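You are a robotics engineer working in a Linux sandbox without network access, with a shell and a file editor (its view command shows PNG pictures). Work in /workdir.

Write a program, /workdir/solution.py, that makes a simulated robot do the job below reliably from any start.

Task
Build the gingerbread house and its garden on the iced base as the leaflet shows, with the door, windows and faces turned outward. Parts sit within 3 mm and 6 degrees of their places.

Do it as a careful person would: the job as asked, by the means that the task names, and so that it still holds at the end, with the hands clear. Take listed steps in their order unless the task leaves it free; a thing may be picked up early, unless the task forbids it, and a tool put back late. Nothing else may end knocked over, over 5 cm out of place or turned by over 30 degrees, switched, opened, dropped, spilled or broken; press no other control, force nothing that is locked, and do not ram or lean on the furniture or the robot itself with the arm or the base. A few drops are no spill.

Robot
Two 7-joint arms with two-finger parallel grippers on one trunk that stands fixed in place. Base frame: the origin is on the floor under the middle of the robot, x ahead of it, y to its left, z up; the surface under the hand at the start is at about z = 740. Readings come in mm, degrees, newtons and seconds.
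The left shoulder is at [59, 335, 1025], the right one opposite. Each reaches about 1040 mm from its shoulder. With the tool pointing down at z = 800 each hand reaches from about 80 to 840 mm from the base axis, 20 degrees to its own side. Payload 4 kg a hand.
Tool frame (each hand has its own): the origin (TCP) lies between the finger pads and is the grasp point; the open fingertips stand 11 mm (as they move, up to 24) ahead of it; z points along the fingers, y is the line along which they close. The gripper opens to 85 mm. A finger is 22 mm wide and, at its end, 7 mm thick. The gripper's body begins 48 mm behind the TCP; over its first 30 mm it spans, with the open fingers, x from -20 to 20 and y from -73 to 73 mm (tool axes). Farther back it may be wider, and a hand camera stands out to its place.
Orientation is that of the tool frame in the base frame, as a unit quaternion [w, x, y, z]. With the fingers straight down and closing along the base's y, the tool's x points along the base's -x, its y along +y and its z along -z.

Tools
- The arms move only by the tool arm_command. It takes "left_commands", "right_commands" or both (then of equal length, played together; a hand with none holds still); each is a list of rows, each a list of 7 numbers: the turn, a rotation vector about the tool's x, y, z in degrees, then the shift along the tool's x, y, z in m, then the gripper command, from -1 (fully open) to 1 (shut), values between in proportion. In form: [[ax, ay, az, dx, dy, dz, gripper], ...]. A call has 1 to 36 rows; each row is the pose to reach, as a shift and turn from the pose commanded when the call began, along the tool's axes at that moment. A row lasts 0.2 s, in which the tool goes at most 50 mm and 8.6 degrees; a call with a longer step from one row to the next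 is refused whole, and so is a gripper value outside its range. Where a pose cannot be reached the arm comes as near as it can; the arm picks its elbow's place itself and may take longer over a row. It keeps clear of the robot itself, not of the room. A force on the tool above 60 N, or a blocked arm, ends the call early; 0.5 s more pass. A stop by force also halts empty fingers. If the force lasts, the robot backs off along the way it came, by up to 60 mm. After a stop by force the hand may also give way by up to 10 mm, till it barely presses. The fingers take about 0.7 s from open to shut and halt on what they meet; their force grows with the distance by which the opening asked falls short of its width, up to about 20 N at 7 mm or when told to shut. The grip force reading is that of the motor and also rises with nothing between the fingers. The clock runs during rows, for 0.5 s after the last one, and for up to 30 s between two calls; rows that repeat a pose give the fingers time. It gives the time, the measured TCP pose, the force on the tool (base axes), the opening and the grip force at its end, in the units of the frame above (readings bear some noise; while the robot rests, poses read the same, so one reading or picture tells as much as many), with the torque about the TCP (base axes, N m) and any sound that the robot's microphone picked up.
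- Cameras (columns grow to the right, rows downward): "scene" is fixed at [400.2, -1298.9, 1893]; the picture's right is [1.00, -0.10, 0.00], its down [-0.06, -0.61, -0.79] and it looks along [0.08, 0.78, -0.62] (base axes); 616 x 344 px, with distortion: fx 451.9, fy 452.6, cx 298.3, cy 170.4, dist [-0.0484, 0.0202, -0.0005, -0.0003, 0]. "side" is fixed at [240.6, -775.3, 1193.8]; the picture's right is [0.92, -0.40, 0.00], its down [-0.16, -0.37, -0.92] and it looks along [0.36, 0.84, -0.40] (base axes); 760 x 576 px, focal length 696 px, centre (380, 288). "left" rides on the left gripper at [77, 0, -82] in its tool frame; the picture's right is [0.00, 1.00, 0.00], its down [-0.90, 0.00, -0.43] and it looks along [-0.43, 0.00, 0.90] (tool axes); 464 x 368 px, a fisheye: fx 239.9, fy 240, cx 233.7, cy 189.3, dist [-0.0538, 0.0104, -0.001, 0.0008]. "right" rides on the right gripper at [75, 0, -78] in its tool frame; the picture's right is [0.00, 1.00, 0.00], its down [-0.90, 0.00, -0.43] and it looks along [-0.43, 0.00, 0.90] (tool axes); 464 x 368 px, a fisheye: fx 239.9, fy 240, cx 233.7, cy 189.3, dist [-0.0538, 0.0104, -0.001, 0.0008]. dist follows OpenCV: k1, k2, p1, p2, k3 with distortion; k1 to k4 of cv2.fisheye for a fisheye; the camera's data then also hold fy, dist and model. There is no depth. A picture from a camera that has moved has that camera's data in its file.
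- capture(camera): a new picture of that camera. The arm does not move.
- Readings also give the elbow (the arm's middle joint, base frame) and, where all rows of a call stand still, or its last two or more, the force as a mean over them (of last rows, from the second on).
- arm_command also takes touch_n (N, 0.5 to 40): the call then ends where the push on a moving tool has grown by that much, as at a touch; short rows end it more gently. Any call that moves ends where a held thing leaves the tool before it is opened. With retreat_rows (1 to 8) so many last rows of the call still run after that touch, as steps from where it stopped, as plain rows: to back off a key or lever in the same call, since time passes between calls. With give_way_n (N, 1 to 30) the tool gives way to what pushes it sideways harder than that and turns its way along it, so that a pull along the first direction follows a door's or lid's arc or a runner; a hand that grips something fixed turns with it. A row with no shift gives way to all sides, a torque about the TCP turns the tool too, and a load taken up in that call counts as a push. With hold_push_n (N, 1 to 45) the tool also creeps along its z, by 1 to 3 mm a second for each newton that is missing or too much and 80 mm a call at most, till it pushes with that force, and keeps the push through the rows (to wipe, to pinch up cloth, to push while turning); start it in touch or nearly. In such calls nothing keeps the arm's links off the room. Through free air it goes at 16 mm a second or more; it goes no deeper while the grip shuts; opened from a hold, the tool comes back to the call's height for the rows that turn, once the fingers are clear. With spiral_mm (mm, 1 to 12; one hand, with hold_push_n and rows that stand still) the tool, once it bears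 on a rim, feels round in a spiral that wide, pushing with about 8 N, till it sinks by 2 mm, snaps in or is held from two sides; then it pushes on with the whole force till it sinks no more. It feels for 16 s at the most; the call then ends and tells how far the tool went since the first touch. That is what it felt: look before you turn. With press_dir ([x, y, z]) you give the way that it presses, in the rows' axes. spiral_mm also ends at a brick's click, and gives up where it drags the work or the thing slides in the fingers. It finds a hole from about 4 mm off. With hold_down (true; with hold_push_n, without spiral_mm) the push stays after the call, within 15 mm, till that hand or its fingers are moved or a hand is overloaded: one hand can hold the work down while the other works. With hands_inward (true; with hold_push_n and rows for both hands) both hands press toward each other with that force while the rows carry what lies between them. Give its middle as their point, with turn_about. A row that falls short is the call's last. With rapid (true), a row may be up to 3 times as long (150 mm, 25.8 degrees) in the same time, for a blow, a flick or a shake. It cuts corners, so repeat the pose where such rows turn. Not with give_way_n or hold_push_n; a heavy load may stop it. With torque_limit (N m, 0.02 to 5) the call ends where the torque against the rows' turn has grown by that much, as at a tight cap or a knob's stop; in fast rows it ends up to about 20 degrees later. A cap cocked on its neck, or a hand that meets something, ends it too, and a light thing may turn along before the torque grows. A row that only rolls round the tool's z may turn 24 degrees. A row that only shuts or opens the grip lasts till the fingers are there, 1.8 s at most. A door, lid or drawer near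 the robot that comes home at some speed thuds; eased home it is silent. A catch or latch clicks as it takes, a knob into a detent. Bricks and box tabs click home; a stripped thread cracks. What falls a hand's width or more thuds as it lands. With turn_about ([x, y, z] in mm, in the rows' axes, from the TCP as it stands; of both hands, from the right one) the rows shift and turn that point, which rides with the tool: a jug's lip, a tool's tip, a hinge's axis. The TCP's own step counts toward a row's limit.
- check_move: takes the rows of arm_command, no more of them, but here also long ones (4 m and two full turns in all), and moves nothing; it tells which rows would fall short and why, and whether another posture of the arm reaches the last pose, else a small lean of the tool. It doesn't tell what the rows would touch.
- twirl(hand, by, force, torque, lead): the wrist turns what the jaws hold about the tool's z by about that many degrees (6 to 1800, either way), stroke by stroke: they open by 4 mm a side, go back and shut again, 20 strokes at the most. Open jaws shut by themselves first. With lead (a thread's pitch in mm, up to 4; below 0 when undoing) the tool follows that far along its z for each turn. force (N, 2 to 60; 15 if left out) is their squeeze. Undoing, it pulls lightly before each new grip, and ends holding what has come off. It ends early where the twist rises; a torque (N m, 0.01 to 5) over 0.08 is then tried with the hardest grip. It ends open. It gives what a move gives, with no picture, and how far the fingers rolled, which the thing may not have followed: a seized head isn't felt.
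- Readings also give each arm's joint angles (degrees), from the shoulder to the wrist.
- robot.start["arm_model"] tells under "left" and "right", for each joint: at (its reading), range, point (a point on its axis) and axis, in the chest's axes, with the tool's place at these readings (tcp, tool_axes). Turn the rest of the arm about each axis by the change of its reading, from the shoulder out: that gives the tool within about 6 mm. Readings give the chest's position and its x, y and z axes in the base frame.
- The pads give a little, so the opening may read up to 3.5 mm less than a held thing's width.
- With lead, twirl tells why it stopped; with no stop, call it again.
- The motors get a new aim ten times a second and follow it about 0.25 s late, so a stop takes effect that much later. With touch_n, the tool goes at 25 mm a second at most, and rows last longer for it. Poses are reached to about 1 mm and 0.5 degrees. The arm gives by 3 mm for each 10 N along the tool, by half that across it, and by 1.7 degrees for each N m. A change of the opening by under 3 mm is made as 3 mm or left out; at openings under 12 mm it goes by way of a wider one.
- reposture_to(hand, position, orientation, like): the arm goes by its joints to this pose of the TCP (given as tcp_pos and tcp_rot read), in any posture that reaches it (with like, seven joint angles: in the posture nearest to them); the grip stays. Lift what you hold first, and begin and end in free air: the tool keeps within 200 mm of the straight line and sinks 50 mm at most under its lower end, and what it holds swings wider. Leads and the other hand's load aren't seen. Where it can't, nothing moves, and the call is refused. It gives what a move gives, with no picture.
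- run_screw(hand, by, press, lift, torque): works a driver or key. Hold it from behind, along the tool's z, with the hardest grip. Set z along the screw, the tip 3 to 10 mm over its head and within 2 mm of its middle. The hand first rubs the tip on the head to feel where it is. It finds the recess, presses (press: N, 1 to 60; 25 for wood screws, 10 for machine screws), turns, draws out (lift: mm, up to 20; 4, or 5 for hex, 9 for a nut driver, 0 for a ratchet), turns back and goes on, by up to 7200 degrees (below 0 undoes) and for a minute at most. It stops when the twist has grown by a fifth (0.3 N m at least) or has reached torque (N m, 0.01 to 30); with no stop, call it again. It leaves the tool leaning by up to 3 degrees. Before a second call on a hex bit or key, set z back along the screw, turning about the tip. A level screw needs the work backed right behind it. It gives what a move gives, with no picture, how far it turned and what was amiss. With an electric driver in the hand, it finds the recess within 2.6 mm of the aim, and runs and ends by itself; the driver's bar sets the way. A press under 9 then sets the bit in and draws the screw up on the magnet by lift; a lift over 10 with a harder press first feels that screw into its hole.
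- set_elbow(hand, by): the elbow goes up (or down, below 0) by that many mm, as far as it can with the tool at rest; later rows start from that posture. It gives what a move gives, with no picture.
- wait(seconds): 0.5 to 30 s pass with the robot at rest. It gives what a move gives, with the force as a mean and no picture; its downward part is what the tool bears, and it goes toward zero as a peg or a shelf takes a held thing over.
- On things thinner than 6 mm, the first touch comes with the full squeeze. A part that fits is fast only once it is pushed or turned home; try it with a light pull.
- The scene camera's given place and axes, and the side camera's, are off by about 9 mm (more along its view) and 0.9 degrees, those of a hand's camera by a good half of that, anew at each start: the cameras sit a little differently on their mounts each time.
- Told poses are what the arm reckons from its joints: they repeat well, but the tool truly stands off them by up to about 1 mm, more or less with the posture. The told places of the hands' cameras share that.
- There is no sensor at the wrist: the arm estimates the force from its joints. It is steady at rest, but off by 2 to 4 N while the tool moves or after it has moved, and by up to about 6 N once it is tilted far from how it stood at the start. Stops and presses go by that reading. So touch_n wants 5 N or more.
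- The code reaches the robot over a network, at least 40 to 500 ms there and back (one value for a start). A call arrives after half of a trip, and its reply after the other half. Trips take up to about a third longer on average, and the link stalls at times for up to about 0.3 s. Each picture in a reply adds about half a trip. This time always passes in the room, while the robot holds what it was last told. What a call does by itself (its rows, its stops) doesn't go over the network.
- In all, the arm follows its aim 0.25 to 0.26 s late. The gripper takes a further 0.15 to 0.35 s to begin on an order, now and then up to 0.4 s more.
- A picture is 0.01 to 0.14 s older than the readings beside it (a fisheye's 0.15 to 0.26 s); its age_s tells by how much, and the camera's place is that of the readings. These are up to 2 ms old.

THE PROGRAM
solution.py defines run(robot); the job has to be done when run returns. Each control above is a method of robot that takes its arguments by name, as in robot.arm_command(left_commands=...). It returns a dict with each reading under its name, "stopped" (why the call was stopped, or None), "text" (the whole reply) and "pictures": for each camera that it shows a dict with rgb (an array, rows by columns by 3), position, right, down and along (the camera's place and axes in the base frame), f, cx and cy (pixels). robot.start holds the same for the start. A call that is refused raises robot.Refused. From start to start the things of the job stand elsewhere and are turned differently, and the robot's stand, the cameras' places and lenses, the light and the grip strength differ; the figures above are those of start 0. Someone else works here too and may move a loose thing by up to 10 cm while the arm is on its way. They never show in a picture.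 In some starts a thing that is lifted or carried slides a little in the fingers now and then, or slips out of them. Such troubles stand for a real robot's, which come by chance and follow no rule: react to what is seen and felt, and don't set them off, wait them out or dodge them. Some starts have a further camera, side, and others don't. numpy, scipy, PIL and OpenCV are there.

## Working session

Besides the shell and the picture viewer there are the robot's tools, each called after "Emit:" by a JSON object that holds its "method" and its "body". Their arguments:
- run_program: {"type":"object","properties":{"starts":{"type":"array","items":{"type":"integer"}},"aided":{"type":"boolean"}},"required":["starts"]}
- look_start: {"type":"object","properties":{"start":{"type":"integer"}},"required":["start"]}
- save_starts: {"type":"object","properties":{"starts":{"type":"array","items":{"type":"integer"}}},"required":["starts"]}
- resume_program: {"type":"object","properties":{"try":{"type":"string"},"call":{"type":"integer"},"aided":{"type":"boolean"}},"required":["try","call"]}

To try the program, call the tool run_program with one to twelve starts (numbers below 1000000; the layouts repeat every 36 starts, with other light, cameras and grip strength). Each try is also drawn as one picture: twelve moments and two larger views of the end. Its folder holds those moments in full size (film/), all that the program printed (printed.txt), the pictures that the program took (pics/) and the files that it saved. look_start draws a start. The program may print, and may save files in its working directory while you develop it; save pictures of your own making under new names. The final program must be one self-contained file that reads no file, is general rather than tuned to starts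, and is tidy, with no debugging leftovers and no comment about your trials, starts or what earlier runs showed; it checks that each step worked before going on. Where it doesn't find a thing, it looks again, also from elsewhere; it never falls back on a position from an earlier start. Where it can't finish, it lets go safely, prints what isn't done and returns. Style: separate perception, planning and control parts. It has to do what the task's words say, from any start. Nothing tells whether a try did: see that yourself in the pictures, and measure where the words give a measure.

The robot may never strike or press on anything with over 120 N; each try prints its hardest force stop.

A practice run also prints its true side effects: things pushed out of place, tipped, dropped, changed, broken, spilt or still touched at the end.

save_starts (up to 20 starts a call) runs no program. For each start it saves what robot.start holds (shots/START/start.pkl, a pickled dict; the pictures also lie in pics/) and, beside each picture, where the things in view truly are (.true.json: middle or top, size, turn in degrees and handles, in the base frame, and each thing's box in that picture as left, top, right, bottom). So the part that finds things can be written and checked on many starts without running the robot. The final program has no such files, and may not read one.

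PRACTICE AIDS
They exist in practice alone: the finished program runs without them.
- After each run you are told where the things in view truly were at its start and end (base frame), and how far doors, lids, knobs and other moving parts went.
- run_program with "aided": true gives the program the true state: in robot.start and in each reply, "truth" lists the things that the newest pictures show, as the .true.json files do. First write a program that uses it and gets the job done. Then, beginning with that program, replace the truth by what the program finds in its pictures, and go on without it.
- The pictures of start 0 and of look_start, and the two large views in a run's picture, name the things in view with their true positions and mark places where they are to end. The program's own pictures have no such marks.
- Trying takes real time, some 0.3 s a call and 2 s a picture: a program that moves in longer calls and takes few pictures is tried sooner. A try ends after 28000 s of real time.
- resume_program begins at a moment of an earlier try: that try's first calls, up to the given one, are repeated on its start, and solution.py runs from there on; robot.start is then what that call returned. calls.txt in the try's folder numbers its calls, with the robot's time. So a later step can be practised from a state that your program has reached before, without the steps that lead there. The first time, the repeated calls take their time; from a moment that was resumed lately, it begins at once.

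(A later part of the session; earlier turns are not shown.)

```bash
cd /workdir && cat src/4_planning.py
```

```text
# =====================================================================================
# Planning
# =====================================================================================

SHOULDERS = {"left": np.array([59.0, 335.0, 1025.0]), "right": np.array([59.0, -335.0, 1025.0])}
UPPER_ARM, FOREARM, WRIST = 421.0, 314.5, 309.5
MAX_REACH, MAX_TWIST = 726.0, 162.0
FINGERS_DOWN = frame(ry=180)
NEAR_EDGE = 275.0       # nothing is moved nearer to the robot than this, lest it leave the table
STICK_ROOM = 85.0       # the stick can be picked up beside the house from this distance to the base
HOVER = 10.0     # how far a held part stays from everything while it is lined up


class Trouble(Exception):
    """A step did not work or cannot be done."""


def forearm(side, point, axis):
    """The forearm's direction and the wrist's distance from the shoulder, for a TCP and a tool axis."""
    reach = point - WRIST * axis - SHOULDERS[side]
    line, distance = unit(reach), np.clip(norm(reach, axis=-1, keepdims=True), 200.0, 733.0)
    along = (UPPER_ARM ** 2 - FOREARM ** 2 + distance ** 2) / (2 * distance)
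    across = unit(np.cross(UP, line))
    elbow = unit(np.cross(line, across) + across * (0.3 if side == "left" else -0.3))
    return unit(line * (distance - along) - elbow * np.sqrt(UPPER_ARM ** 2 - along ** 2)), norm(reach, axis=-1)


def tool_pose(side, point, axis, twist_angle):
    """The pose with this TCP and tool axis in which the last joint stands at about this angle."""
    y = unit(np.cross(axis, forearm(side, point, axis)[0]))
    return make_pose(np.c_[np.cross(y, axis), y, axis], point) @ frame(rz=twist_angle)


def posture(side, poses):
    """For tool poses: the wrist's distance from the shoulder, its bend and its twist."""
    x, y, axis, point = np.moveaxis(poses[..., :3, :], -1, 0)
    arm, distance = forearm(side, point, axis)
    bend = np.arccos(np.clip(dot(arm, axis), -1, 1))
    return distance, np.degrees(bend), np.degrees(np.arctan2(-dot(arm, y), dot(arm, x)))


def twist(side, poses):
    return posture(side, poses)[2]


def strain(side, poses):
    """How near the arm is to its limits in tool poses; over 1 is out of reach."""
    distance, bend, turn = posture(side, poses)
    near_trunk = np.maximum(420 - poses[..., 0, 3] + WRIST * poses[..., 0, 2], 0) / 220
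    return np.max(np.abs([(distance - 540) / (MAX_REACH - 540), (bend - 62) / 50, turn / MAX_TWIST, near_trunk]), axis=0)


def within_reach(side, pose, pivot, limit=MAX_REACH):
    """The pose, leaned about a point toward the shoulder as far as the arm's length needs."""
    for _ in range(8):
        wrist = pose[:3, 3] - WRIST * pose[:3, 2]
        excess = norm(wrist - SHOULDERS[side]) - limit
        if excess < 0.1:
            break
        axis = np.cross(unit(wrist - SHOULDERS[side]), wrist - pivot)
        pose = turned(pose, unit(axis) * min(math.degrees(excess / norm(axis)), 10.0), pivot)
    return pose


def gaze(side, target, distance, twist_angle, tilt=(0.0, 0.0, 0.0)):
    """A tool pose that points down at a target from a distance, so that its camera has it in clear view."""
    axis = unit(0.15 * unit(target - SHOULDERS[side]) - UP + tilt)
    leaned = within_reach(side, tool_pose(side, target - axis * distance, axis, 0.0), target, 700.0)
    return tool_pose(side, leaned[:3, 3], leaned[:3, 2], twist_angle)


def clearance(boxes, pose, cloud):
    """The distance of boxes, given in the frame of a pose, from the table and from a cloud of points."""
    free = (np.minimum(boxes[:, 0] * pose[2, :3], boxes[:, 1] * pose[2, :3]).sum(1) + pose[2, 3]).min() - TABLE_Z
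    free, points = min(free, 20.0), pose[:3, :3].T @ (cloud - pose[:3, 3]).T
    points = points[:, ((points > boxes.min((0, 1))[:, None] - 20) & (points < boxes.max((0, 1))[:, None] + 20)).all(0)]
    beyond = np.maximum(np.maximum(boxes[:, 0, :, None] - points, points - boxes[:, 1, :, None]), 0)
    return min(free, math.sqrt((beyond ** 2).sum(1).min(initial=np.inf)))


def route(side, start, start_twist, end, openings, load, cloud):
    """Poses from start to end that keep the hand and its load clear. A load goes no higher than it has to."""
    boxes, turn = np.r_[finger_boxes(min(openings)), hand_boxes(max(openings))], twist(side, end) - start_twist
    pivot = UP * fingertip(min(openings)) if load is None else load.local[:3, 3]

    def room(pose):
        free = clearance(boxes, pose, cloud)
        return free if load is None else min(free, clearance(load.model.bounds[None], pose @ load.local, cloud))

    ends = [(pose[:3, 3], room(pose)) for pose in (start, end)]

    @functools.cache
    def station(share, z):
        """The pose at a share of the way and a height, and whether it is too near to something."""
        axis, point = (start + (end - start) * share)[:3, 2:].T
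        pose = tool_pose(side, np.r_[point[:2], z], unit(axis), start_twist + turn * share)
        pose = within_reach(side, pose, apply(pose, pivot), MAX_REACH + 3)
        return pose, room(pose) < min([18.0] + [0.7 * free - 0.5 + 0.2 * norm(pose[:3, 3] - at) for at, free in ends])

    length = norm((end - start)[:2, 3]) + 1.5 * abs(turn) + 100 * norm((end - start)[:3, 2])
    shares = np.linspace(0, 1, 2 + int(length / 12))
    heights = np.interp(shares, (0, 1), (start[2, 3], end[2, 3]))
    if load:
        heights[1:-1] = heights.min() + 20
    for _ in range(45):
        heights = np.max(heights - length * np.abs(shares - shares[:, None]), axis=1)
        poses, tight = zip(*map(station, shares, heights))
        if not any(tight):
            return [*poses, end]
        heights += 8 * np.array(tight)
    raise Trouble("no clear way for the %s hand" % side)


def viewpoints(scene, side, twist_now, part):
    """Poses from which a hand's camera sees a part face on, the best first and each from another side."""
    target = apply(part.pose, part.model.middle)
    normal = part.pose[:3, 2] if part.model in (ROOF, STICK) else part.pose[:3, 1]
    cloud, others = scene.cloud(), solids_of([thing for thing in scene if thing is not part])
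    axes = [-direction(turn) * direction(tilt)[1] - UP * direction(tilt)[0] for turn in range(0, 360, 30) for tilt in (10, 28)]
    poses = np.array([tool_pose(side, target - axis * distance, axis, angle)
                      for axis in axes for distance in (110, 150) for angle in range(-135, 136, 45)])
    poses = poses[strain(side, poses) < 0.95]
    eyes, points = poses[:, :3, :3] @ CAMERA + poses[:, :3, 3], apply(part.pose, part.model.cloud[::5])
    seen = (first_hits(others, eye, points - eye)[0] > 0.99 for eye in eyes)
    worth = (np.abs(unit(eyes - target) @ normal) * [share.mean() for share in seen]
             - norm(eyes - target, axis=1) / 1000 - np.abs(twist(side, poses) - twist_now) / 1500)
    taken = []
    for k in np.argsort(-worth):
        if all(norm(eyes[k] - eye) > 110 for eye in taken) and clearance(hand_boxes(85), poses[k], cloud) >= 20:
            taken.append(eyes[k])
            yield poses[k]


class Hold:
    """A way to hold a thing: the tool's pose in the thing's frame and the openings that go with it.

    The open hand comes and goes along the thing's z, or along its own axis if 'axial'.
    """

    def __init__(self, anchor, depth, width, squeezed, play, cost, leans=(0,), axial=False):
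        self.tool = anchor @ FINGERS_DOWN @ frame(z=depth - fingertip(width))
        self.way_out = anchor[:3, 2] if axial else UP
        self.width, self.squeezed, self.cost, self.leans = width, squeezed, cost, np.array(leans)
        self.wide, self.loose, self.by_faces = width + 2 * play, width + play, width == 7


def face_hold(anchor, cost):
    """A cookie by its faces. It breaks in a harder grip, and it may be leaned in its slot for reach."""
    return Hold(anchor, 12, 7, 6.4, 8, cost, (0, -3, 3, -6, 6))


def cookie_holds(*anchors):
    """With the hand tilted in the cookie's plane."""
    return [face_hold(frame(x, 0, z, ry=tilt) @ frame(rz=flip), abs(tilt) / 35 + abs(x) / 12)
            for x, z in anchors for tilt in (0, -12, 12, -24, 24, -35, 35) for flip in (0, 180)]


def peg_holds():
    """A gable by one of its pegs, which lets the hand lean far out of its plane."""
    x, z = on_slope(31, 2)
    return [Hold(frame(rz=turn) @ frame(x, 0, z, ry=PITCH) @ frame(rx=tilt, z=abs(tilt) / 16) @ frame(rz=flip), 0, 18, 17.2, 6, 5,
                 axial=True)
            for turn in (0, 180) for tilt in (-24, -14, 14, 24) for flip in (-90, 90)]


def branch_holds():
    """By the branches on one side, which leaves room for the forked tree."""
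    return [face_hold(frame(rz=turn) @ frame(7 + direction(tilt) @ (11, 12, 0), 0, 60 - tilt / 4, ry=tilt) @ frame(rz=flip), tilt / 35)
            for turn in (0, 180) for tilt in (0, 12, 24, 35) for flip in (0, 180)]


def tip_holds():
    """A tree by the tips of its top branches, which lets the hand lean far out of its plane."""
    return [Hold(frame(z=57, rx=tilt) @ frame(rz=turn), 10, 41, 39.6, 6, 4 + abs(tilt) / 35)
            for tilt in (-15, 15, -25, 25, -35, 35) for turn in (-90, 90)]


def knob_holds():
    """By the knob, with the lowest corner of the fingers just clear of the roof."""
    return [Hold(frame(z=8 + np.abs(direction(tilt)) @ (12, 11, 0), ry=tilt, rz=turn), 12, 19.2, 17.8, 8, abs(tilt) / 40)
            for turn in range(0, 360, 30) for tilt in (0, -14, 14, -27, 27, -40, 40)]


def cane_holds():
    """Across the hook, which keeps the hand slim toward the house."""
    return [Hold(frame(10.2, shift, 57 - abs(tilt) / 9, rx=tilt) @ frame(rz=turn), 12, 29, 24.5, 6,
                 abs(tilt) / 35 + abs(shift) / 12)
            for shift in (0, -6, 6) for tilt in (0, -12, 12, -24, 24, -35, 35) for turn in (-90, 90)]


def stick_holds(spots, squeezed):
    """From above, with the lowest corner of the fingers just under the stick's axis."""
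    return [Hold(frame(x + 7 * np.sign(tilt), 0, 11 * abs(direction(tilt)[1]) - 3.4, ry=tilt) @ frame(rz=flip),
                 0, 10, squeezed, 7, abs(tilt) / 4 + abs(x) / 20)
            for x in spots for tilt in (0, -12, 12, -24, 24) for flip in (0, 180)]


HOLDS = {DOOR_GABLE: cookie_holds((0, 103)) + peg_holds(), WINDOW_GABLE: cookie_holds((0, 103)) + peg_holds(),
         WALL: cookie_holds((0, 62)), FENCE: cookie_holds((0, 24), (-12, 24), (12, 24), (-24, 24), (24, 24)),
         MAN: cookie_holds((0, 57)), SNOWMAN: cookie_holds((0, 47)), FORKED_TREE: cookie_holds((0, 58)) + tip_holds(),
         POINTED_TREE: branch_holds() + tip_holds(), ROOF: knob_holds(), CANE: cane_holds(),
         STICK: stick_holds((0, -25, 25, -50, 50), 7.2)}


class Place:
    """Where a part belongs: its equally good poses, and its way there along its own z.

    The part is clear of all at 'depth' above its seat, meets what guides it at 'entry', and is let
    go at 'release' from its seat, after a sideways move of 'snug' along its x. 'guides' names the
    places of the parts that it has to fit. It is set again if it is seen more than 'slack' off.
    """

    def __init__(self, name, model, poses, depth=TAB_DEPTH, entry=TAB_DEPTH, guides=(), release=np.eye(4), snug=0.0, slack=4.0):
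        self.name, self.model, self.poses, self.release = name, model, poses, release
        self.depth, self.entry, self.guides, self.snug, self.slack = depth, entry, guides, snug, slack


def leaflet_steps():
    """The places on the base in the order of the leaflet; those in one list take parts that are alike."""
    house, gables = frame(HOUSE_X, np.mean(GABLE_Y)), ("door gable", "window gable")
    slot = {name: frame(*centre) for name, centre in GARDEN_SLOTS.items()}
    x, z = on_slope(ROOF_SIZE[0] / 2 + 0.5, 0)
    ridge = house @ frame(z=APEX + STICK_RADIUS / direction(90 - PITCH)[0])
    sides = (("right", 0), ("left", 180))
    return [[Place("door gable", DOOR_GABLE, [frame(HOUSE_X, GABLE_Y[0])])],
            [Place("window gable", WINDOW_GABLE, [frame(HOUSE_X, GABLE_Y[1], rz=180)])],
            [Place(name + " wall", WALL, [house @ frame(rz=turn) @ frame(50, rz=90)], 80, 40, gables) for name, turn in sides],
            [Place(name + " roof", ROOF, [house @ frame(rz=turn) @ frame(x, 0, z, ry=PITCH)], 14, 12, gables, frame(z=0.5))
             for name, turn in sides],
            [Place("gingerbread man", MAN, [slot["gingerbread man"]])],
            [Place("snowman", SNOWMAN, [slot["snowman"]])],
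            [Place("forked tree", FORKED_TREE, [slot["forked tree"]])],
            [Place("peppermint stick", STICK, [ridge @ frame(rz=turn) for turn in (-90, 90)], 10, 3, (), frame(z=1.0), slack=2.4)],
            [Place(name + " fence", FENCE, [slot[name + " fence"]]) for name, _ in sides],
            [Place("pointed tree", POINTED_TREE, [slot["forked tree"] @ frame(rz=turn) for turn in (-90, 90)],
                   76, 40, ("forked tree",))],
            [Place(name + " cane", CANE, [frame(x, CANE_Y, rz=turn)], 9, 9, (), frame(z=2.5, ry=-2), 1.2, 3.0)
             for (name, turn), x in zip(sides, CANE_X[::-1])]]


def guided(goal, model, guides):
    """The goal, shifted as the parts that it has to fit (pairs of a true and a planned pose) stand off."""
    shifts = []
    for true, planned in guides:
        crossing = apply(inverse(planned) @ goal, model.middle) * (1, 0, 1)
        shifts.append((apply(true, crossing) - apply(planned, crossing)) * (1, 1, 0))
    return shifted(goal, np.clip(np.mean(shifts, axis=0), -2, 2)) if shifts else goal


def strain_cost(side, tools, limit=1.0):
    """The cost of reaching each of some groups of tool poses; infinite beyond the limit."""
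    worst = strain(side, tools).max(-1)
    return np.where(worst > limit, np.inf, 6 * np.maximum(worst - 0.6, 0) ** 2 + 100 * np.maximum(worst - 0.95, 0))


def crowding_cost(tools, opening, cloud):
    free = min(clearance(hand_boxes(opening), tool, cloud) for tool in tools)
    return max(10 - free, 0) / 5 if free > 0.5 else np.inf


class Pick:
    """The cheapest way for one hand to take a part in one hold."""

    def __init__(self, side, part, hold, cloud):
        self.side, self.part, self.hold, self.cost = side, part, hold, np.inf
        tools = np.array([[self.tool(lean, rise) for rise in (0, TAB_DEPTH + 3)] for lean in hold.leans])
        costs = hold.cost + 0.25 * np.abs(hold.leans) + strain_cost(side, tools)
        for k in np.argsort(costs):
            if costs[k] < self.cost:
                cost = costs[k] + crowding_cost(tools[k], self.opening(hold.leans[k]), cloud)
                if cost < self.cost:
                    self.cost, self.lean, self.twist = cost, hold.leans[k], twist(side, tools[k, 0])

    def tool(self, lean, rise=0.0):
        start = along_line(*self.part.pose[:3, [3, 0]].T) if len(self.hold.leans) > 1 else self.part.pose
        return start @ frame(rx=lean) @ frame(*self.hold.way_out * rise) @ self.hold.tool

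    def opening(self, lean):
        """Wide enough to pass the top of a part that does not yet lean as the hand does."""
        if len(self.hold.leans) == 1:
            return self.hold.wide
        top = apply(inverse(self.tool(lean)) @ self.part.pose, (0, 0, self.part.model.bounds[1, 2]))
        return self.hold.wide + 2 * abs(top[1])


class Plan:
    """A pick, and the pose of a place to which it brings the part.

    A cane's tip is steered by sight: from the garden's side, and along the camera's line of sight,
    so that it does not matter how far off the tip is.
    """

    def __init__(self, pick, place, goal):
        self.pick, self.place, self.goal, self.cost = pick, place, goal, pick.cost
        eye = apply(pick.hold.tool, CAMERA)
        self.slope = eye * (1, 1, 0) / (eye[2] + TAB_DEPTH) * (place.model is CANE)
        self.hover = shifted(self.over(place.depth + HOVER), -4 * unit(self.slope))
        self.tools = np.array([goal @ place.release @ pose @ pick.hold.tool for pose in (np.eye(4), self.hover)])
        if place.model is CANE and apply(goal, eye)[1] > CANE_Y - 50:
            self.cost = np.inf

    def over(self, rise):
        """The part's pose on its way down, relative to where it is let go."""
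        return frame(*(UP * rise + self.slope * max(rise - self.place.entry - 1, 0)))


def picks_for(scene, part):
    """The ways to take a part that touch nothing else."""
    cloud = scene.cloud(without=[part])
    cloud = cloud[norm(cloud - part.pose[:3, 3], axis=1) < 300]
    picks = (Pick(side, part, hold, cloud) for side in SHOULDERS for hold in HOLDS[part.model])
    return [pick for pick in picks if pick.cost < np.inf]


def step_plans(scene, parts, places, origin):
    """The plans for each pair of a part and a place, whose poses are given in the frame 'origin'."""
    plans = {}
    for part in parts:
        cloud, picks = scene.cloud(without=[part]), picks_for(scene, part)
        for place in places:
            near = cloud[norm(cloud - (origin @ place.poses[0])[:3, 3], axis=1) < 300]
            plans[part, place] = [Plan(pick, place, goal) for pick in picks for goal in place.poses]
            for plan in (plan for plan in plans[part, place] if plan.cost < np.inf):
                plan.cost += crowding_cost(origin @ plan.tools, plan.pick.hold.loose, near)
    return plans


def cheapest(plans, origin, limit):
    """The cost of the best of some plans, with the reach at the place, and that plan. 99 stands for none."""
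    best = (99.0, None)
    for side in SHOULDERS:
        own = [plan for plan in plans if plan.pick.side == side and plan.cost < np.inf]
        if own:
            tools = origin @ np.array([plan.tools for plan in own])
            turning = np.abs(twist(side, tools[:, 0]) - [plan.pick.twist for plan in own]) / 400
            costs = strain_cost(side, tools, limit) + turning + [plan.cost for plan in own]
            best = min(best, (costs.min(), own[costs.argmin()]), key=lambda entry: entry[0])
    return best


def pair_up(plans, origin, limit=1.0):
    """Pairs like parts with their places at the least cost. Gives the costs and plans, cheapest first."""
    parts, places = (list(dict.fromkeys(keys)) for keys in zip(*plans))
    best = {pair: cheapest(options, origin, limit) for pair, options in plans.items()}
    pairings = [[best[pair] for pair in zip(order, places)] for order in itertools.permutations(parts)]
    return sorted(min(pairings, key=lambda pairing: sum(cost for cost, _ in pairing)), key=lambda entry: entry[0])


def forecast(scene, steps):
    """The plans of all steps, each made as if those before were done and the base stood free."""
    scene, result = scene.copy(), []
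    base = scene["base"]
    base.put(shifted(level(base.pose), (0, 3000, 0)), None)
    for places in steps:
        parts = [thing for thing in scene if thing.model is places[0].model and thing.parent is not base]
        if places[0].model is not STICK:
            result.append(step_plans(scene, parts, places, base.pose))
        for part, place in zip(parts, places):
            part.put(base.pose @ place.poses[0], base)
    return result


class Push:
    """Two open fingers behind an edge of the base, and the shift by which they slide it."""

    GAP = 7.0

    def __init__(self, side, tool, shift):
        self.side, self.tool, self.shift = side, tool, shift


def base_sides(turn):
    """The size of the base along and across a direction of its own."""
    return BASE_SIZE[:2] if turn % 180 == 0 else BASE_SIZE[1::-1]


def push_tools(base, turn, skew):
    """Tool poses behind the edge that faces away from a side of the base, for a push through its middle at a skew."""
    depth, width = base_sides(turn)
    along = np.clip(-depth / 2 * math.tan(math.radians(skew)), 56 - width / 2, width / 2 - 56)
    edge = base.pose @ frame(rz=turn) @ frame(-depth / 2, along)
    for tilt, flip in itertools.product((0, 12, -12, 24, -24, 35), (0, 180)):
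        c, s = direction(tilt)[:2]
        drop = edge[2, 3] - TABLE_Z - 4 - 11 * abs(s)
        foot = level(edge) @ frame(-Push.GAP - (11 + max(s, 0) * drop) / c, 0, -drop, ry=tilt)
        yield foot @ frame(rz=flip) @ FINGERS_DOWN @ frame(z=-fingertip(85))


def pushes(scene, ignored=(), shove=0.0):
    """The straight pushes of the base that touch nothing else, except that they may shove a loose roof a little."""
    base, everything = scene["base"], scene.cloud(without=ignored)
    around = [thing for thing in scene if thing.parent is None and thing.model not in (BASE, STICK)]
    feet = [apply(thing.pose, thing.model.cloud[thing.model.cloud[:, 2] < 30]) for thing in around]
    needed = [min(margin(BASE, base.pose, foot) - 1, 15) - shove * (thing.model is ROOF) for thing, foot in zip(around, feet)]
    cloud, nearest = scene.cloud(without=scene.family(base) + [scene["peppermint stick"]]), apply(base.pose, BASE.cloud)[:, 0].min()
    for turn, skew in itertools.product(range(0, 360, 90), range(-27, 28, 9)):
        line = direction(heading(base.pose) + turn + skew)
        options = [(strain_cost(side, np.array([tool, shifted(tool, line * 50)])) + slant(tool @ FINGERS_DOWN) / 35, side, tool)
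                   for side in SHOULDERS for tool in push_tools(base, turn, skew)
                   if clearance(hand_boxes(85), tool, everything) > 3]
        cost, side, tool = min(options, key=lambda option: option[0], default=(np.inf, None, None))
        for shift in np.outer(np.arange(12, 200 if cost < np.inf else 0, 12), line):
            pose, hand = shifted(base.pose, shift), shifted(tool, shift + line * Push.GAP)
            if (any(margin(BASE, pose, foot) < need for foot, need in zip(feet, needed)) or nearest + shift[0] < min(nearest, NEAR_EDGE)
                    or strain(side, hand) > 1 or clearance(hand_boxes(85), hand, cloud) < 3):
                break
            yield Push(side, tool, shift)


def reaching_push(scene, steps, ignored=()):
    """The push that best brings the places of some steps within reach; None if they are, or if none helps."""
    plans, origin = forecast(scene, steps), level(scene["base"].pose)

    def cost(shift):
        return sum(cost for step in plans for cost, _ in pair_up(step, shifted(origin, shift), 0.99)) + norm(shift) / 15

    if (now := cost(np.zeros(3))) < 99:
        return None
    push = min(pushes(scene, ignored), key=lambda push: cost(push.shift), default=None)
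    return push if push and cost(push.shift) < now - 50 else None


def stick_margins(scene, shift):
    """How far the stick is from the base at the start, the middle and the end of a shift."""
    stick = stick_axis(scene["peppermint stick"].pose)
    return [margin(BASE, shifted(scene["base"].pose, shift * share), stick) for share in (0, 0.5, 1)]


def freeing_push(scene):
    """A short push of the base away from the stick."""
    return max(pushes(scene), key=lambda push: min(stick_margins(scene, push.shift)[2], 60) - (norm(push.shift) + push.shift[0]) / 8,
               default=None)


def downhill(base):
    return unit(base.pose[:3, 2] * (1, 1, 0))


def baring_push(scene, count):
    """A push that may bare the stick under the base: it rolls out as the base goes downhill, and may stay behind sideways."""
    down = downhill(scene["base"])
    return max(pushes(scene, shove=50.0 * (count > 1)), default=None,
               key=lambda push: push.shift @ down + 0.3 * abs(np.cross(down, push.shift)[2]) - 0.1 * push.shift[0])


def pinning_tools(base):
    """Tool poses in which two open fingers stand on the low edge of the base."""
    turn = max(range(0, 360, 90), key=lambda turn: -direction(heading(base.pose) + turn) @ downhill(base))
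    depth, width = base_sides(turn)
    return [base.pose @ frame(rz=turn) @ frame(10 - depth / 2 - 11 * np.sign(tilt), along, 11 * abs(direction(tilt)[1]), ry=tilt)
            @ frame(rz=flip) @ FINGERS_DOWN @ frame(z=-fingertip(85))
            for along in (56 - width / 2, 0, width / 2 - 56) for tilt in (0, 15, -15) for flip in (0, 180)]


def drawing_out(scene):
    """How one hand can draw the stick from under the base while the other holds the base down; None if it cannot.

    Gives the pick, its shift and the pose of the other hand.
    """
    base, stick = scene["base"], scene["peppermint stick"]
    line, axis, options = stick.pose[:3, 0], stick_axis(stick.pose), [(np.inf, None)]
    shift = line * next(length for length in itertools.count(10, 4) if margin(BASE, base.pose, axis + line * length) > 20)
    cloud, others = scene.cloud(without=[stick]), scene.cloud(without=[stick, base])
    fixed = scene.cloud(without=[thing for thing in scene if thing.model in (BASE, STICK, ROOF)])
    for side, other in itertools.permutations(SHOULDERS):
        for pick in (Pick(side, stick, hold, cloud) for hold in stick_holds((25, 40, 55, 64, 72), 4.5)):
            if pick.cost < np.inf:
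                way = np.array([shifted(pick.tool(0), shift * share) for share in (0.3, 0.6, 1.0)])
                cost = pick.cost + strain_cost(side, way) + crowding_cost(way, 17, fixed) + min(crowding_cost(way, 17, others), 5)
                hand = np.vstack([apply(pose, hand_model(24).cloud) for pose in (pick.tool(0), way[-1])])
                for pin in pinning_tools(base):
                    crossed = (pin[1, 3] - way[0, 1, 3]) * np.sign(SHOULDERS[side][1])
                    if crossed < 0 and clearance(hand_boxes(85), pin, hand) > 15:
                        pinning = strain_cost(other, pin[None]) + crowding_cost([pin], 85, others) - norm(pin[:3, 3] - way[0, :3, 3]) / 200
                        options.append((cost + pinning, (pick, shift, pin)))
    return min(options, key=lambda option: option[0])[1]


def parking_places(scene, shift):
    """Free spots on the table for the stick, clear of the base's way, the best first."""
    base = scene["base"]
    cloud = np.vstack([scene.cloud(without=[scene["peppermint stick"]])[::2]]
                      + [apply(shifted(base.pose, shift * share), BASE.cloud[::3]) for share in (0.5, 1)])

    def worth(spot):
        from_base = min(margin(BASE, shifted(base.pose, step), stick_axis(spot)) for step in (0, shift))
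        return min(margin(STICK, spot, cloud), 45) + min(from_base, STICK_ROOM + 10) - norm(spot[:2, 3] - (480, 0)) / 30

    spots = [frame(x, y, TABLE_Z + STICK_RADIUS, rz=turn) for x in range(340, 741, 25) for y in range(-400, 401, 40)
             for turn in (0, 45, 90, 135)]
    spots = sorted((spot for spot in spots if stick_axis(spot)[:, 0].min() > NEAR_EDGE + 15), key=worth, reverse=True)
    return [Place("free spot", STICK, [spot, spot @ frame(rz=180)], 20, 3, (), frame(z=0.5)) for spot in spots[:40]]


def parking_plan(scene, shift, picks):
    """The plan that brings the stick to the best free spot with one of some picks, or None."""
    for place in parking_places(scene, shift):
        if plan := cheapest([Plan(pick, place, goal) for pick in picks for goal in place.poses], np.eye(4), 0.95)[1]:
            return plan
    return None
```

```bash
cd /workdir && cat src/5_control.py
```

```text
# =====================================================================================
# Control
# =====================================================================================

TOUCH = 7.0     # N


class Setback(Trouble):
    """A step did not work, but may at another try."""


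class Dropped(Setback):
    """A part has left the fingers."""


class Arm:
    """One arm with its gripper and camera. Poses are true ones, that is, corrected by the calibration."""

    def __init__(self, robot, side, readings):
        self.robot, self.side, self.readings = robot, side, readings
        self.sign = 1 if side == "left" else -1
        chest = make_pose(np.transpose(readings["chest axes"]), readings["chest position"])
        self.calibration = Calibration(readings["arm_model"][side], chest)
        self.aim, self.asked, self.load, self.other = self.told, 85.0, None, None

    def read(self, name):
        return self.readings["%s_%s" % (self.side, name)]

    @property
    def told(self):
        return make_pose(Rotation.from_quat(np.roll(self.read("tcp_rot"), -1)).as_matrix(), self.read("tcp_pos"))

    @property
    def pose(self):
        return self.calibration.bend(self.calibration.joint_axes(self.read("joint angles"))) @ self.told

    @property
    def opening(self):
        return self.read("gripper_width")

    @property
    def hand(self):
        return Thing("hand", hand_model(round(self.opening)), self.pose)

    @property
    def twist(self):
        angle = twist(self.side, self.told)
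        return angle + 360 * round((self.sign * self.read("joint angles")[6] - angle) / 360)

    def send(self, steps, **options):
        """One call with these steps from the pose last commanded. Gives why it was stopped, if it was."""
        rows = [[*map(float, step[3:]), *map(float, step[:3] / 1000), 1 - 2 * self.asked / 85] for step in steps]
        self.readings.update(self.robot.arm_command(**{self.side + "_commands": rows}, **options))
        stopped = self.readings["stopped"]
        self.aim = self.told if stopped else self.aim @ from_step(steps[-1])
        if self.load and (self.read("finger_force") < 0.4 or "left the tool" in (stopped or "")):
            raise Dropped("the %s slipped out of the hand" % self.unload(None).name)
        return stopped

    def unload(self, support):
        part, self.load = self.load, None
        part.put(part.pose, support)
        return part

    def follow(self, poses, stride=42.0, **options):
        """Moves through poses, by at most 'stride' in a row. Gives why it was stopped, if it was."""
        back = self.told @ inverse(self.pose)
        path = even_steps([self.aim] + [back @ pose for pose in poses], stride, 7.8)
        path.append(path[-1])
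        while path:
            steps = (to_step(inverse(self.aim) @ pose) for pose in path[:36])
            steps = list(itertools.takewhile(lambda step: norm(step[3:]) < 165, steps))
            path = path[len(steps):]
            if self.send(steps, **options):
                return self.readings["stopped"]
        # The commanded pose is not told; it is tracked, and drawn toward the measured one.
        miss = to_step(inverse(self.aim) @ self.told)
        self.aim = self.aim @ from_step(miss * (1.0 if norm(miss) > 4 else 0.3))
        return None

    def shift(self, shifts, stride, **options):
        """Moves by shifts from where the tool is. It is not turned, so it keeps its direction exactly."""
        start = make_pose((self.pose @ inverse(self.told) @ self.aim)[:3, :3], self.pose[:3, 3])
        return self.follow([shifted(start, shift) for shift in shifts], stride, **options)

    def travel(self, pose, scene, opening=None):
        """Goes to a pose on a way that clears the things of the scene."""
        self.asked = self.asked if opening is None else opening
        for _ in range(2):
            cloud = np.r_[scene.cloud(without=[self.load]), apply(self.other.pose, self.other.hand.model.cloud)]
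            way = route(self.side, self.pose, self.twist, pose, (self.opening, self.asked), self.load, cloud)
            stopped = self.follow(way, 28.0 if self.load else 42.0)
            if stopped:
                raise Setback("the %s arm was stopped: %s" % (self.side, stopped))
            if max(gap(self.pose, pose)) < 3:
                return
        raise Setback("the %s arm falls short" % self.side)

    def press(self, force):
        """Creeps along the fingers until they bear with a force, and keeps it until the next move."""
        self.send([np.zeros(6)] * 12, hold_push_n=force, hold_down=True)
        self.aim = self.told

    def grip(self, opening):
        self.asked = opening
        self.send([np.zeros(6)] * 2)

    def grasp(self, hold):
        """Closes the fingers gently; where they stop short, again from wide open. Tells whether they hold something."""
        for attempt in range(5):
            self.grip(hold.squeezed - 0.07 * attempt)
            if self.read("finger_force") > 1.7 and self.opening > hold.width - 4:
                return True
            self.grip(hold.wide)
        return False

    def look(self):
        picture = self.robot.capture(camera=self.side)["pictures"][self.side]
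        fingers = solids_of([self.hand])[:len(finger_boxes(0))]
        return View(picture, self.calibration, self.read("joint angles"), fingers + solids_of([self.other.hand]))
```

```bash
cd /workdir && cat src/6_job.py
```

```text
# =====================================================================================
# The job
# =====================================================================================

NOWHERE = frame(x=-5000)
NUDGES = [(0, 0), (0, 0), (1.8, 0), (-1.8, 0), (0, 1.4), (0, -1.4)]
CALIBRATION_VIEWS = [(160, 130), (70, 65), (130, 0), (70, -65), (110, -130)]
LOOKOUTS = [(500, 210), (680, 100), (420, 400), (680, 380), (380, 60)]


def persist(action, tries):
    """Does an action, and again after each setback."""
    for _ in range(tries):
        try:
            return action()
        except Setback as setback:
            reason = str(setback)
            print("Setback: %s." % reason)
    raise Trouble(reason)


class Builder:
    def __init__(self, robot):
        readings = dict(robot.start)
        self.arms = {side: Arm(robot, side, readings) for side in SHOULDERS}
        self.arms["left"].other, self.arms["right"].other = self.arms["right"], self.arms["left"]
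        self.scene, self.steps, self.filled, self.redone, self.origin = Scene(), leaflet_steps(), {}, [], None
        self.base = self.scene.add(Thing("base", BASE, NOWHERE))
        for name, contents in RACK_CONTENTS.items():
            rack = self.scene.add(Thing(name, RACK, NOWHERE))
            for entry in contents:
                self.scene.add(Thing(*entry, rack))
        for name, model in (("first roof", ROOF), ("second roof", ROOF), ("leaflet", LEAFLET)):
            self.scene.add(Thing(name, model, NOWHERE))
        self.stick = self.scene.add(Thing("peppermint stick", STICK, NOWHERE))

    # ---- Looking

    def use(self, side):
        """Gives one arm, with the other out of its way."""
        self.park(self.arms[side].other)
        return self.arms[side]

    def park(self, arm):
        spot = np.array([380.0, 620.0 * arm.sign, 1090.0])
        if norm(arm.pose[:3, 3] - spot) > 30:
            arm.travel(tool_pose(arm.side, spot, -UP, np.clip(arm.twist, -140, 140)), self.scene)

    def look_at(self, side, target, distance, twist_angle=None, tilt=(0.0, 0.0, 0.0)):
        arm = self.use(side)
        twist_angle = np.clip(arm.twist, -140, 140) if twist_angle is None else twist_angle
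        arm.travel(gaze(side, target, distance, twist_angle, tilt), self.scene, None if arm.load else 85.0)
        return arm.look()

    def look_around(self, near):
        """Pictures of the whole table, one by one, beginning near a point."""
        spots = [np.array([x, y * sign, TABLE_Z]) for x, y in LOOKOUTS for sign in (1, -1)]
        for spot in sorted(spots, key=lambda spot: norm(spot - near)):
            yield self.look_at("left" if spot[1] > 0 else "right", spot, 260)

    def search(self, thing):
        """Finds a thing that lies on the table."""
        if thing is not self.stick and thing.model not in FOOTPRINTS:
            raise Trouble("the %s has fallen over" % thing.name)
        for view in self.look_around(thing.pose[:3, 3]):
            if self.spot_stick([view]) if thing is self.stick else locate(self.scene, [view], thing):
                return
        raise Trouble("the %s was not found" % thing.name)

    def spot_stick(self, views):
        pose = (find_stick_end if lies_on_stick(self.base) else find_stick)(self.scene, views)
        if pose is not None:
            same_way = lies_on_stick(self.base) or pose[:3, 0] @ self.stick.pose[:3, 0] > 0
            self.stick.put(pose if same_way else along_line(pose[:3, 3], -pose[:3, 0]), None)
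        return pose is not None

    def survey(self):
        """Finds all things from high above, then works out the errors of arms and cameras at the base."""
        for arm in self.arms.values():
            arm.travel(tool_pose(arm.side, np.array([500.0, 210.0 * arm.sign, 1160.0]), -UP, 145.0 * arm.sign), self.scene)
        overviews = [arm.look() for arm in self.arms.values()]
        things = [thing for thing in self.scene if thing.model in FOOTPRINTS]
        for thing in [thing for thing in things if not locate(self.scene, overviews, thing)]:
            self.search(thing)
        views = [self.look_at(side, self.base.pose[:3, 3], distance, angle * self.arms[side].sign, 0.25 * direction(90 + 144 * k))
                 for side in ("right", "left") for k, (distance, angle) in enumerate(CALIBRATION_VIEWS)]
        before = [(arm.calibration, arm.calibration.values) for arm in self.arms.values()]
        calibrate(views + overviews, self.scene, False)
        if min(calibrate(views + overviews, self.scene, not lies_on_stick(self.base))[:len(views)]) < 0.5:
            for calibration, values in before:
                calibration.values = values
            raise Setback("the base could not be measured")
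        for thing in things[1:]:
            locate(self.scene, overviews, thing)
            thing.put(on_table(thing.model, thing.pose), None)
        self.stick.put(NOWHERE, None)
        self.spot_stick(views + overviews)

    def anchor_base(self):
        """Measures the base anew after it has moved."""
        self.search(self.base)
        side = min(self.arms, key=lambda side: self.arms[side].load is not None)
        views = [self.look_at(side, self.base.pose[:3, 3], 190, angle) for angle in (-70, 70)]
        if not confirm(self.scene, views, self.base):
            raise Setback("the base does not keep still")

    def sight(self, view, part):
        """Refits a part that is to be picked up. Tells whether it was seen."""
        if part is self.stick:
            return self.spot_stick([view])
        support = part.parent or part
        if support is not self.base and not confirm(self.scene, [view], support):
            return False
        if part.parent:
            fit = self.scene.fit([view], part, IN_HOLE if part.model is CANE else IN_SLOT, (12, 6, 3, 2))
            part.correct(fit.change)
            return fit.score > 0.3
        return True

    # ---- Handling

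    def pick(self, pick):
        """Takes hold of a part."""
        arm, part, hold = self.use(pick.side), pick.part, pick.hold
        tip = np.array([0.0, 0.0, fingertip(hold.wide)])

        def above(rise):
            tool = pick.tool(pick.lean, rise)
            return within_reach(arm.side, tool, apply(tool, tip))

        expected = part.pose
        arm.travel(above(55), self.scene, pick.opening(pick.lean))
        if not self.sight(arm.look(), part):
            self.search(part.parent or part)
            raise Setback("the %s was not in its place" % part.name)
        if max(gap(expected, part.pose)) > 12:
            raise Setback("the %s has moved" % part.name)
        if pick.opening(pick.lean) > arm.asked + 3:
            arm.grip(pick.opening(pick.lean))
        arm.follow([above(40)], 15)
        if arm.follow([above(rise) for rise in (25, 15, 0)], 3.5, touch_n=TOUCH):
            arm.follow([above(rise) for rise in (15, 25, 55)], 10)
            raise Setback("the hand touched something at the %s" % part.name)
        if arm.asked > hold.wide + 3:
            arm.grip(hold.wide)
        if not arm.grasp(hold):
            arm.follow([above(rise) for rise in (15, 25, 55)], 10)
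            raise Setback("the hand missed the %s" % part.name)
        error = to_step(inverse(arm.pose) @ pick.tool(pick.lean)) * (1, 0, 1, 0, 1, 0)
        self.origin = part.parent, part.local
        part.parent, part.local, arm.load = arm, from_step(error) @ inverse(hold.tool), part

    def seat(self, plan, support):
        """Where the held part is let go."""
        goal = (support.pose if support else np.eye(4)) @ plan.goal
        guides = [(self.scene[name].pose, self.base.pose @ pose) for name, pose in map(self.filled.get, plan.place.guides)]
        return guided(goal, plan.pick.part.model, guides) @ plan.place.release

    def watch(self, plan, support):
        """Measures the held part and what it goes into, with the hand's own camera. False if the base is not there."""
        arm, part = self.arms[plan.pick.side], plan.pick.part
        view = arm.look()
        if support is self.base and not register(self.scene, view):
            return False
        for name in plan.place.guides:
            self.sight(view, self.scene[self.filled[name][0]])
        if plan.pick.hold.by_faces:
            part.correct(self.scene.fit([view], part, SIDEWAYS, (6, 3, 2), arm.pose @ frame(z=12)).change)
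            measure_edge_on(self.scene, view, part, arm.pose, SLIPS)
        else:
            measure(self.scene, view, part, ROD_IN_HAND.get(part.model, IN_HAND), arm.pose @ frame(z=12))
        if part.model is CANE and support is self.base:
            measure_stem(self.scene, view, part)
        return True

    def line_up(self, plan, support):
        """Holds the part over its place and measures both, again if they were far from where they were thought to be."""
        arm, part = self.arms[plan.pick.side], plan.pick.part
        for _ in range(4):
            hover = self.seat(plan, support) @ plan.hover
            if max(gap(part.pose, hover)) > 12:
                self.use(arm.side).travel(hover @ inverse(part.local), self.scene)
            else:
                arm.follow([hover @ inverse(part.local)], 5)
            if not self.watch(plan, support):
                self.anchor_base()
            elif gap(part.pose, self.seat(plan, support) @ plan.hover)[0] < 4:
                return

    def height(self, plan, goal):
        """How high the held part stands over its goal. One that missed its way in has slid up between the fingers."""
        arm, part = self.arms[plan.pick.side], plan.pick.part
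        if plan.pick.hold.by_faces:
            measure_edge_on(self.scene, arm.look(), part, arm.pose, RISES)
        elif part.model is not STICK:
            measure(self.scene, arm.look(), part, UPWARD)
        return (inverse(goal) @ part.pose)[2, 3]

    def put(self, plan, support):
        """Brings the held part to its place and lets go once it is in."""
        arm, part, place = self.arms[plan.pick.side], plan.pick.part, plan.place
        for nudge in NUDGES:
            self.line_up(plan, support)
            goal, held = self.seat(plan, support) @ frame(*nudge), part.local
            arm.follow([goal @ plan.over(place.depth + rise) @ inverse(held) for rise in (HOVER, 3)], 5)
            way = [(goal @ plan.over(rise) - part.pose)[:3, 3] for rise in (place.entry + 1, 0)]
            arm.shift(way, 2.5, touch_n=TOUCH)
            stop = (inverse(goal) @ part.pose)[2, 3]
            if self.height(plan, goal) < 0.6 * min(place.entry, TAB_DEPTH) + 4 * (part.model is STICK):
                return self.let_go(plan, support)
            part.local = held @ frame(z=np.clip(place.entry - stop, 0, (inverse(held) @ part.local)[2, 3]))
            arm.shift([goal[:3, 2] * (place.depth + HOVER - (inverse(goal) @ part.pose)[2, 3])], 5)
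        raise Setback("the %s does not go in" % part.name)

    def let_go(self, plan, support):
        arm = self.arms[plan.pick.side]
        if plan.place.snug:
            arm.shift([arm.load.pose[:3, 0] * plan.place.snug], 1)
        away = arm.unload(support).pose[:3, :3] @ plan.pick.hold.way_out
        arm.grip(plan.pick.hold.loose)
        back = shifted(arm.pose, away * 50)
        arm.follow([shifted(arm.pose, away * 25), within_reach(arm.side, back, back[:3, 3])], 10)

    def carry(self, plan, support):
        """Takes a part to a place, or back to where it was if that fails."""
        arm, part = self.arms[plan.pick.side], plan.pick.part
        try:
            self.pick(plan.pick)
            arm.shift([part.pose[:3, 2] * (TAB_DEPTH + 3)], 6)
            self.put(plan, support)
        except Dropped:
            self.search(part)
            raise
        except Trouble:
            if arm.load:
                origin, local = self.origin
                self.put(Plan(plan.pick, Place("old place", part.model, [local]), local), origin)
            raise

    def check(self, plan):
        """Tells whether a part that was let go sits in its place; None if it cannot be seen."""
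        arm, part = self.arms[plan.pick.side], plan.pick.part
        part.put(self.seat(plan, self.base) @ inverse(plan.place.release), self.base)
        verdict, goal = None, plan.goal @ frame(*part.model.middle)
        for pose in itertools.islice(viewpoints(self.scene, arm.side, arm.twist, part), 3):
            arm.travel(pose, self.scene, 85.0)
            view = arm.look()
            if register(self.scene, view) and measure(self.scene, view, part, ROD_LET_GO.get(part.model, LET_GO)):
                error = to_step(inverse(goal) @ part.local @ frame(*part.model.middle))
                verdict = norm(error[:2]) < plan.place.slack and -4 < error[2] < 2.5 and norm(error[3:]) < 6
                if verdict:
                    break
        return verdict

    def slide_base(self, push):
        """Pushes the base over the table and measures it anew."""
        if push is None:
            raise Trouble("the base cannot be moved")
        arm, line, before = self.use(push.side), unit(push.shift), self.base.pose
        above = shifted(push.tool, UP * 40)
        arm.travel(within_reach(arm.side, above, above[:3, 3]), self.scene, 85.0)
        if register(self.scene, arm.look()) and max(gap(before, self.base.pose)) < 3:
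            if not arm.follow([shifted(push.tool, UP * 20), push.tool], 4, touch_n=TOUCH):
                arm.shift([push.shift + line * Push.GAP], 5, touch_n=2 * TOUCH)
                self.base.put(shifted(before, arm.pose[:3, 3] - push.tool[:3, 3] - line * Push.GAP), None)
            arm.shift([-line * 5, UP * 25 - line * 5], 6)
        persist(self.anchor_base if self.filled else self.survey, 3)

    def draw_out(self, pick, shift, pin):
        """Draws the stick from under the base, which the other hand holds down."""
        arm = self.arms[pick.side]
        self.pick(pick)
        try:
            arm.other.travel(shifted(pin, UP * 30), self.scene, 85.0)
            arm.other.follow([shifted(pin, UP * 5)], 5)
            arm.other.press(10.0)
            arm.shift([shift], 6)
        finally:
            if arm.load:
                arm.unload(None)
            arm.grip(pick.hold.loose)
            for each in (arm, arm.other):
                each.shift([UP * 40], 8)

    # ---- The steps

    def level_base(self):
        """Gets the stick from under the base, if it lies there."""
        for count in range(10):
            if not lies_on_stick(self.base):
                return
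            if in_work_area(self.stick.pose[:3, 3]) and (way := drawing_out(self.scene)):
                try:
                    self.draw_out(*way)
                finally:
                    persist(self.survey, 3)
            else:
                self.slide_base(baring_push(self.scene, count))
        raise Trouble("the stick cannot be got from under the base")

    def make_room(self):
        """Moves the stick out of the way, and the base to where all its places are within reach."""
        for _ in range(5):
            if not in_work_area(self.stick.pose[:3, 3]):
                self.search(self.stick)
            push = reaching_push(self.scene, self.steps, [self.stick])
            shift = push.shift if push else np.zeros(3)
            if min(stick_margins(self.scene, shift)) < STICK_ROOM:
                if plan := parking_plan(self.scene, shift, picks_for(self.scene, self.stick)):
                    self.carry(plan, None)
                elif stick_margins(self.scene, shift)[2] < 30:
                    push = freeing_push(self.scene)
            if push is None:
                return
            self.slide_base(push)

    def fill_next(self):
        """Fills one of the places of the first step that is not done."""
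        places, used = self.open_steps()[0], [name for name, _ in self.filled.values()]
        parts = [thing for thing in self.scene if thing.model is places[0].model and thing.name not in used]
        plans = step_plans(self.scene, parts, places, self.base.pose)
        plan = pair_up(plans, self.base.pose)[0][1] or pair_up(plans, self.base.pose, 1.035)[0][1]
        if plan is None:
            if push := reaching_push(self.scene, self.open_steps()):
                self.slide_base(push)
            raise Setback("the %s is out of reach" % places[0].name)
        self.carry(plan, self.base)
        verdict = self.check(plan)
        if verdict is False and plan.place not in self.redone:
            self.redone.append(plan.place)
            raise Setback("the %s does not sit in its place" % plan.place.name)
        if not verdict:
            print("The %s could not be confirmed in its place." % plan.place.name)
        self.filled[plan.place.name] = plan.pick.part.name, plan.goal

    def open_steps(self):
        steps = ([place for place in places if place.name not in self.filled] for places in self.steps)
        return [places for places in steps if places]

    def build(self):
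        try:
            persist(self.survey, 3)
            persist(self.level_base, 6)
            persist(self.make_room, 5)
            while self.open_steps():
                persist(self.fill_next, 6)
        except Trouble as trouble:
            missing = [place.name for places in self.open_steps() for place in places]
            print("Stopped: %s. Not done: %s." % (trouble, ", ".join(missing)))
        for arm in self.arms.values():
            self.park(arm)


def run(robot):
    Builder(robot).build()
```

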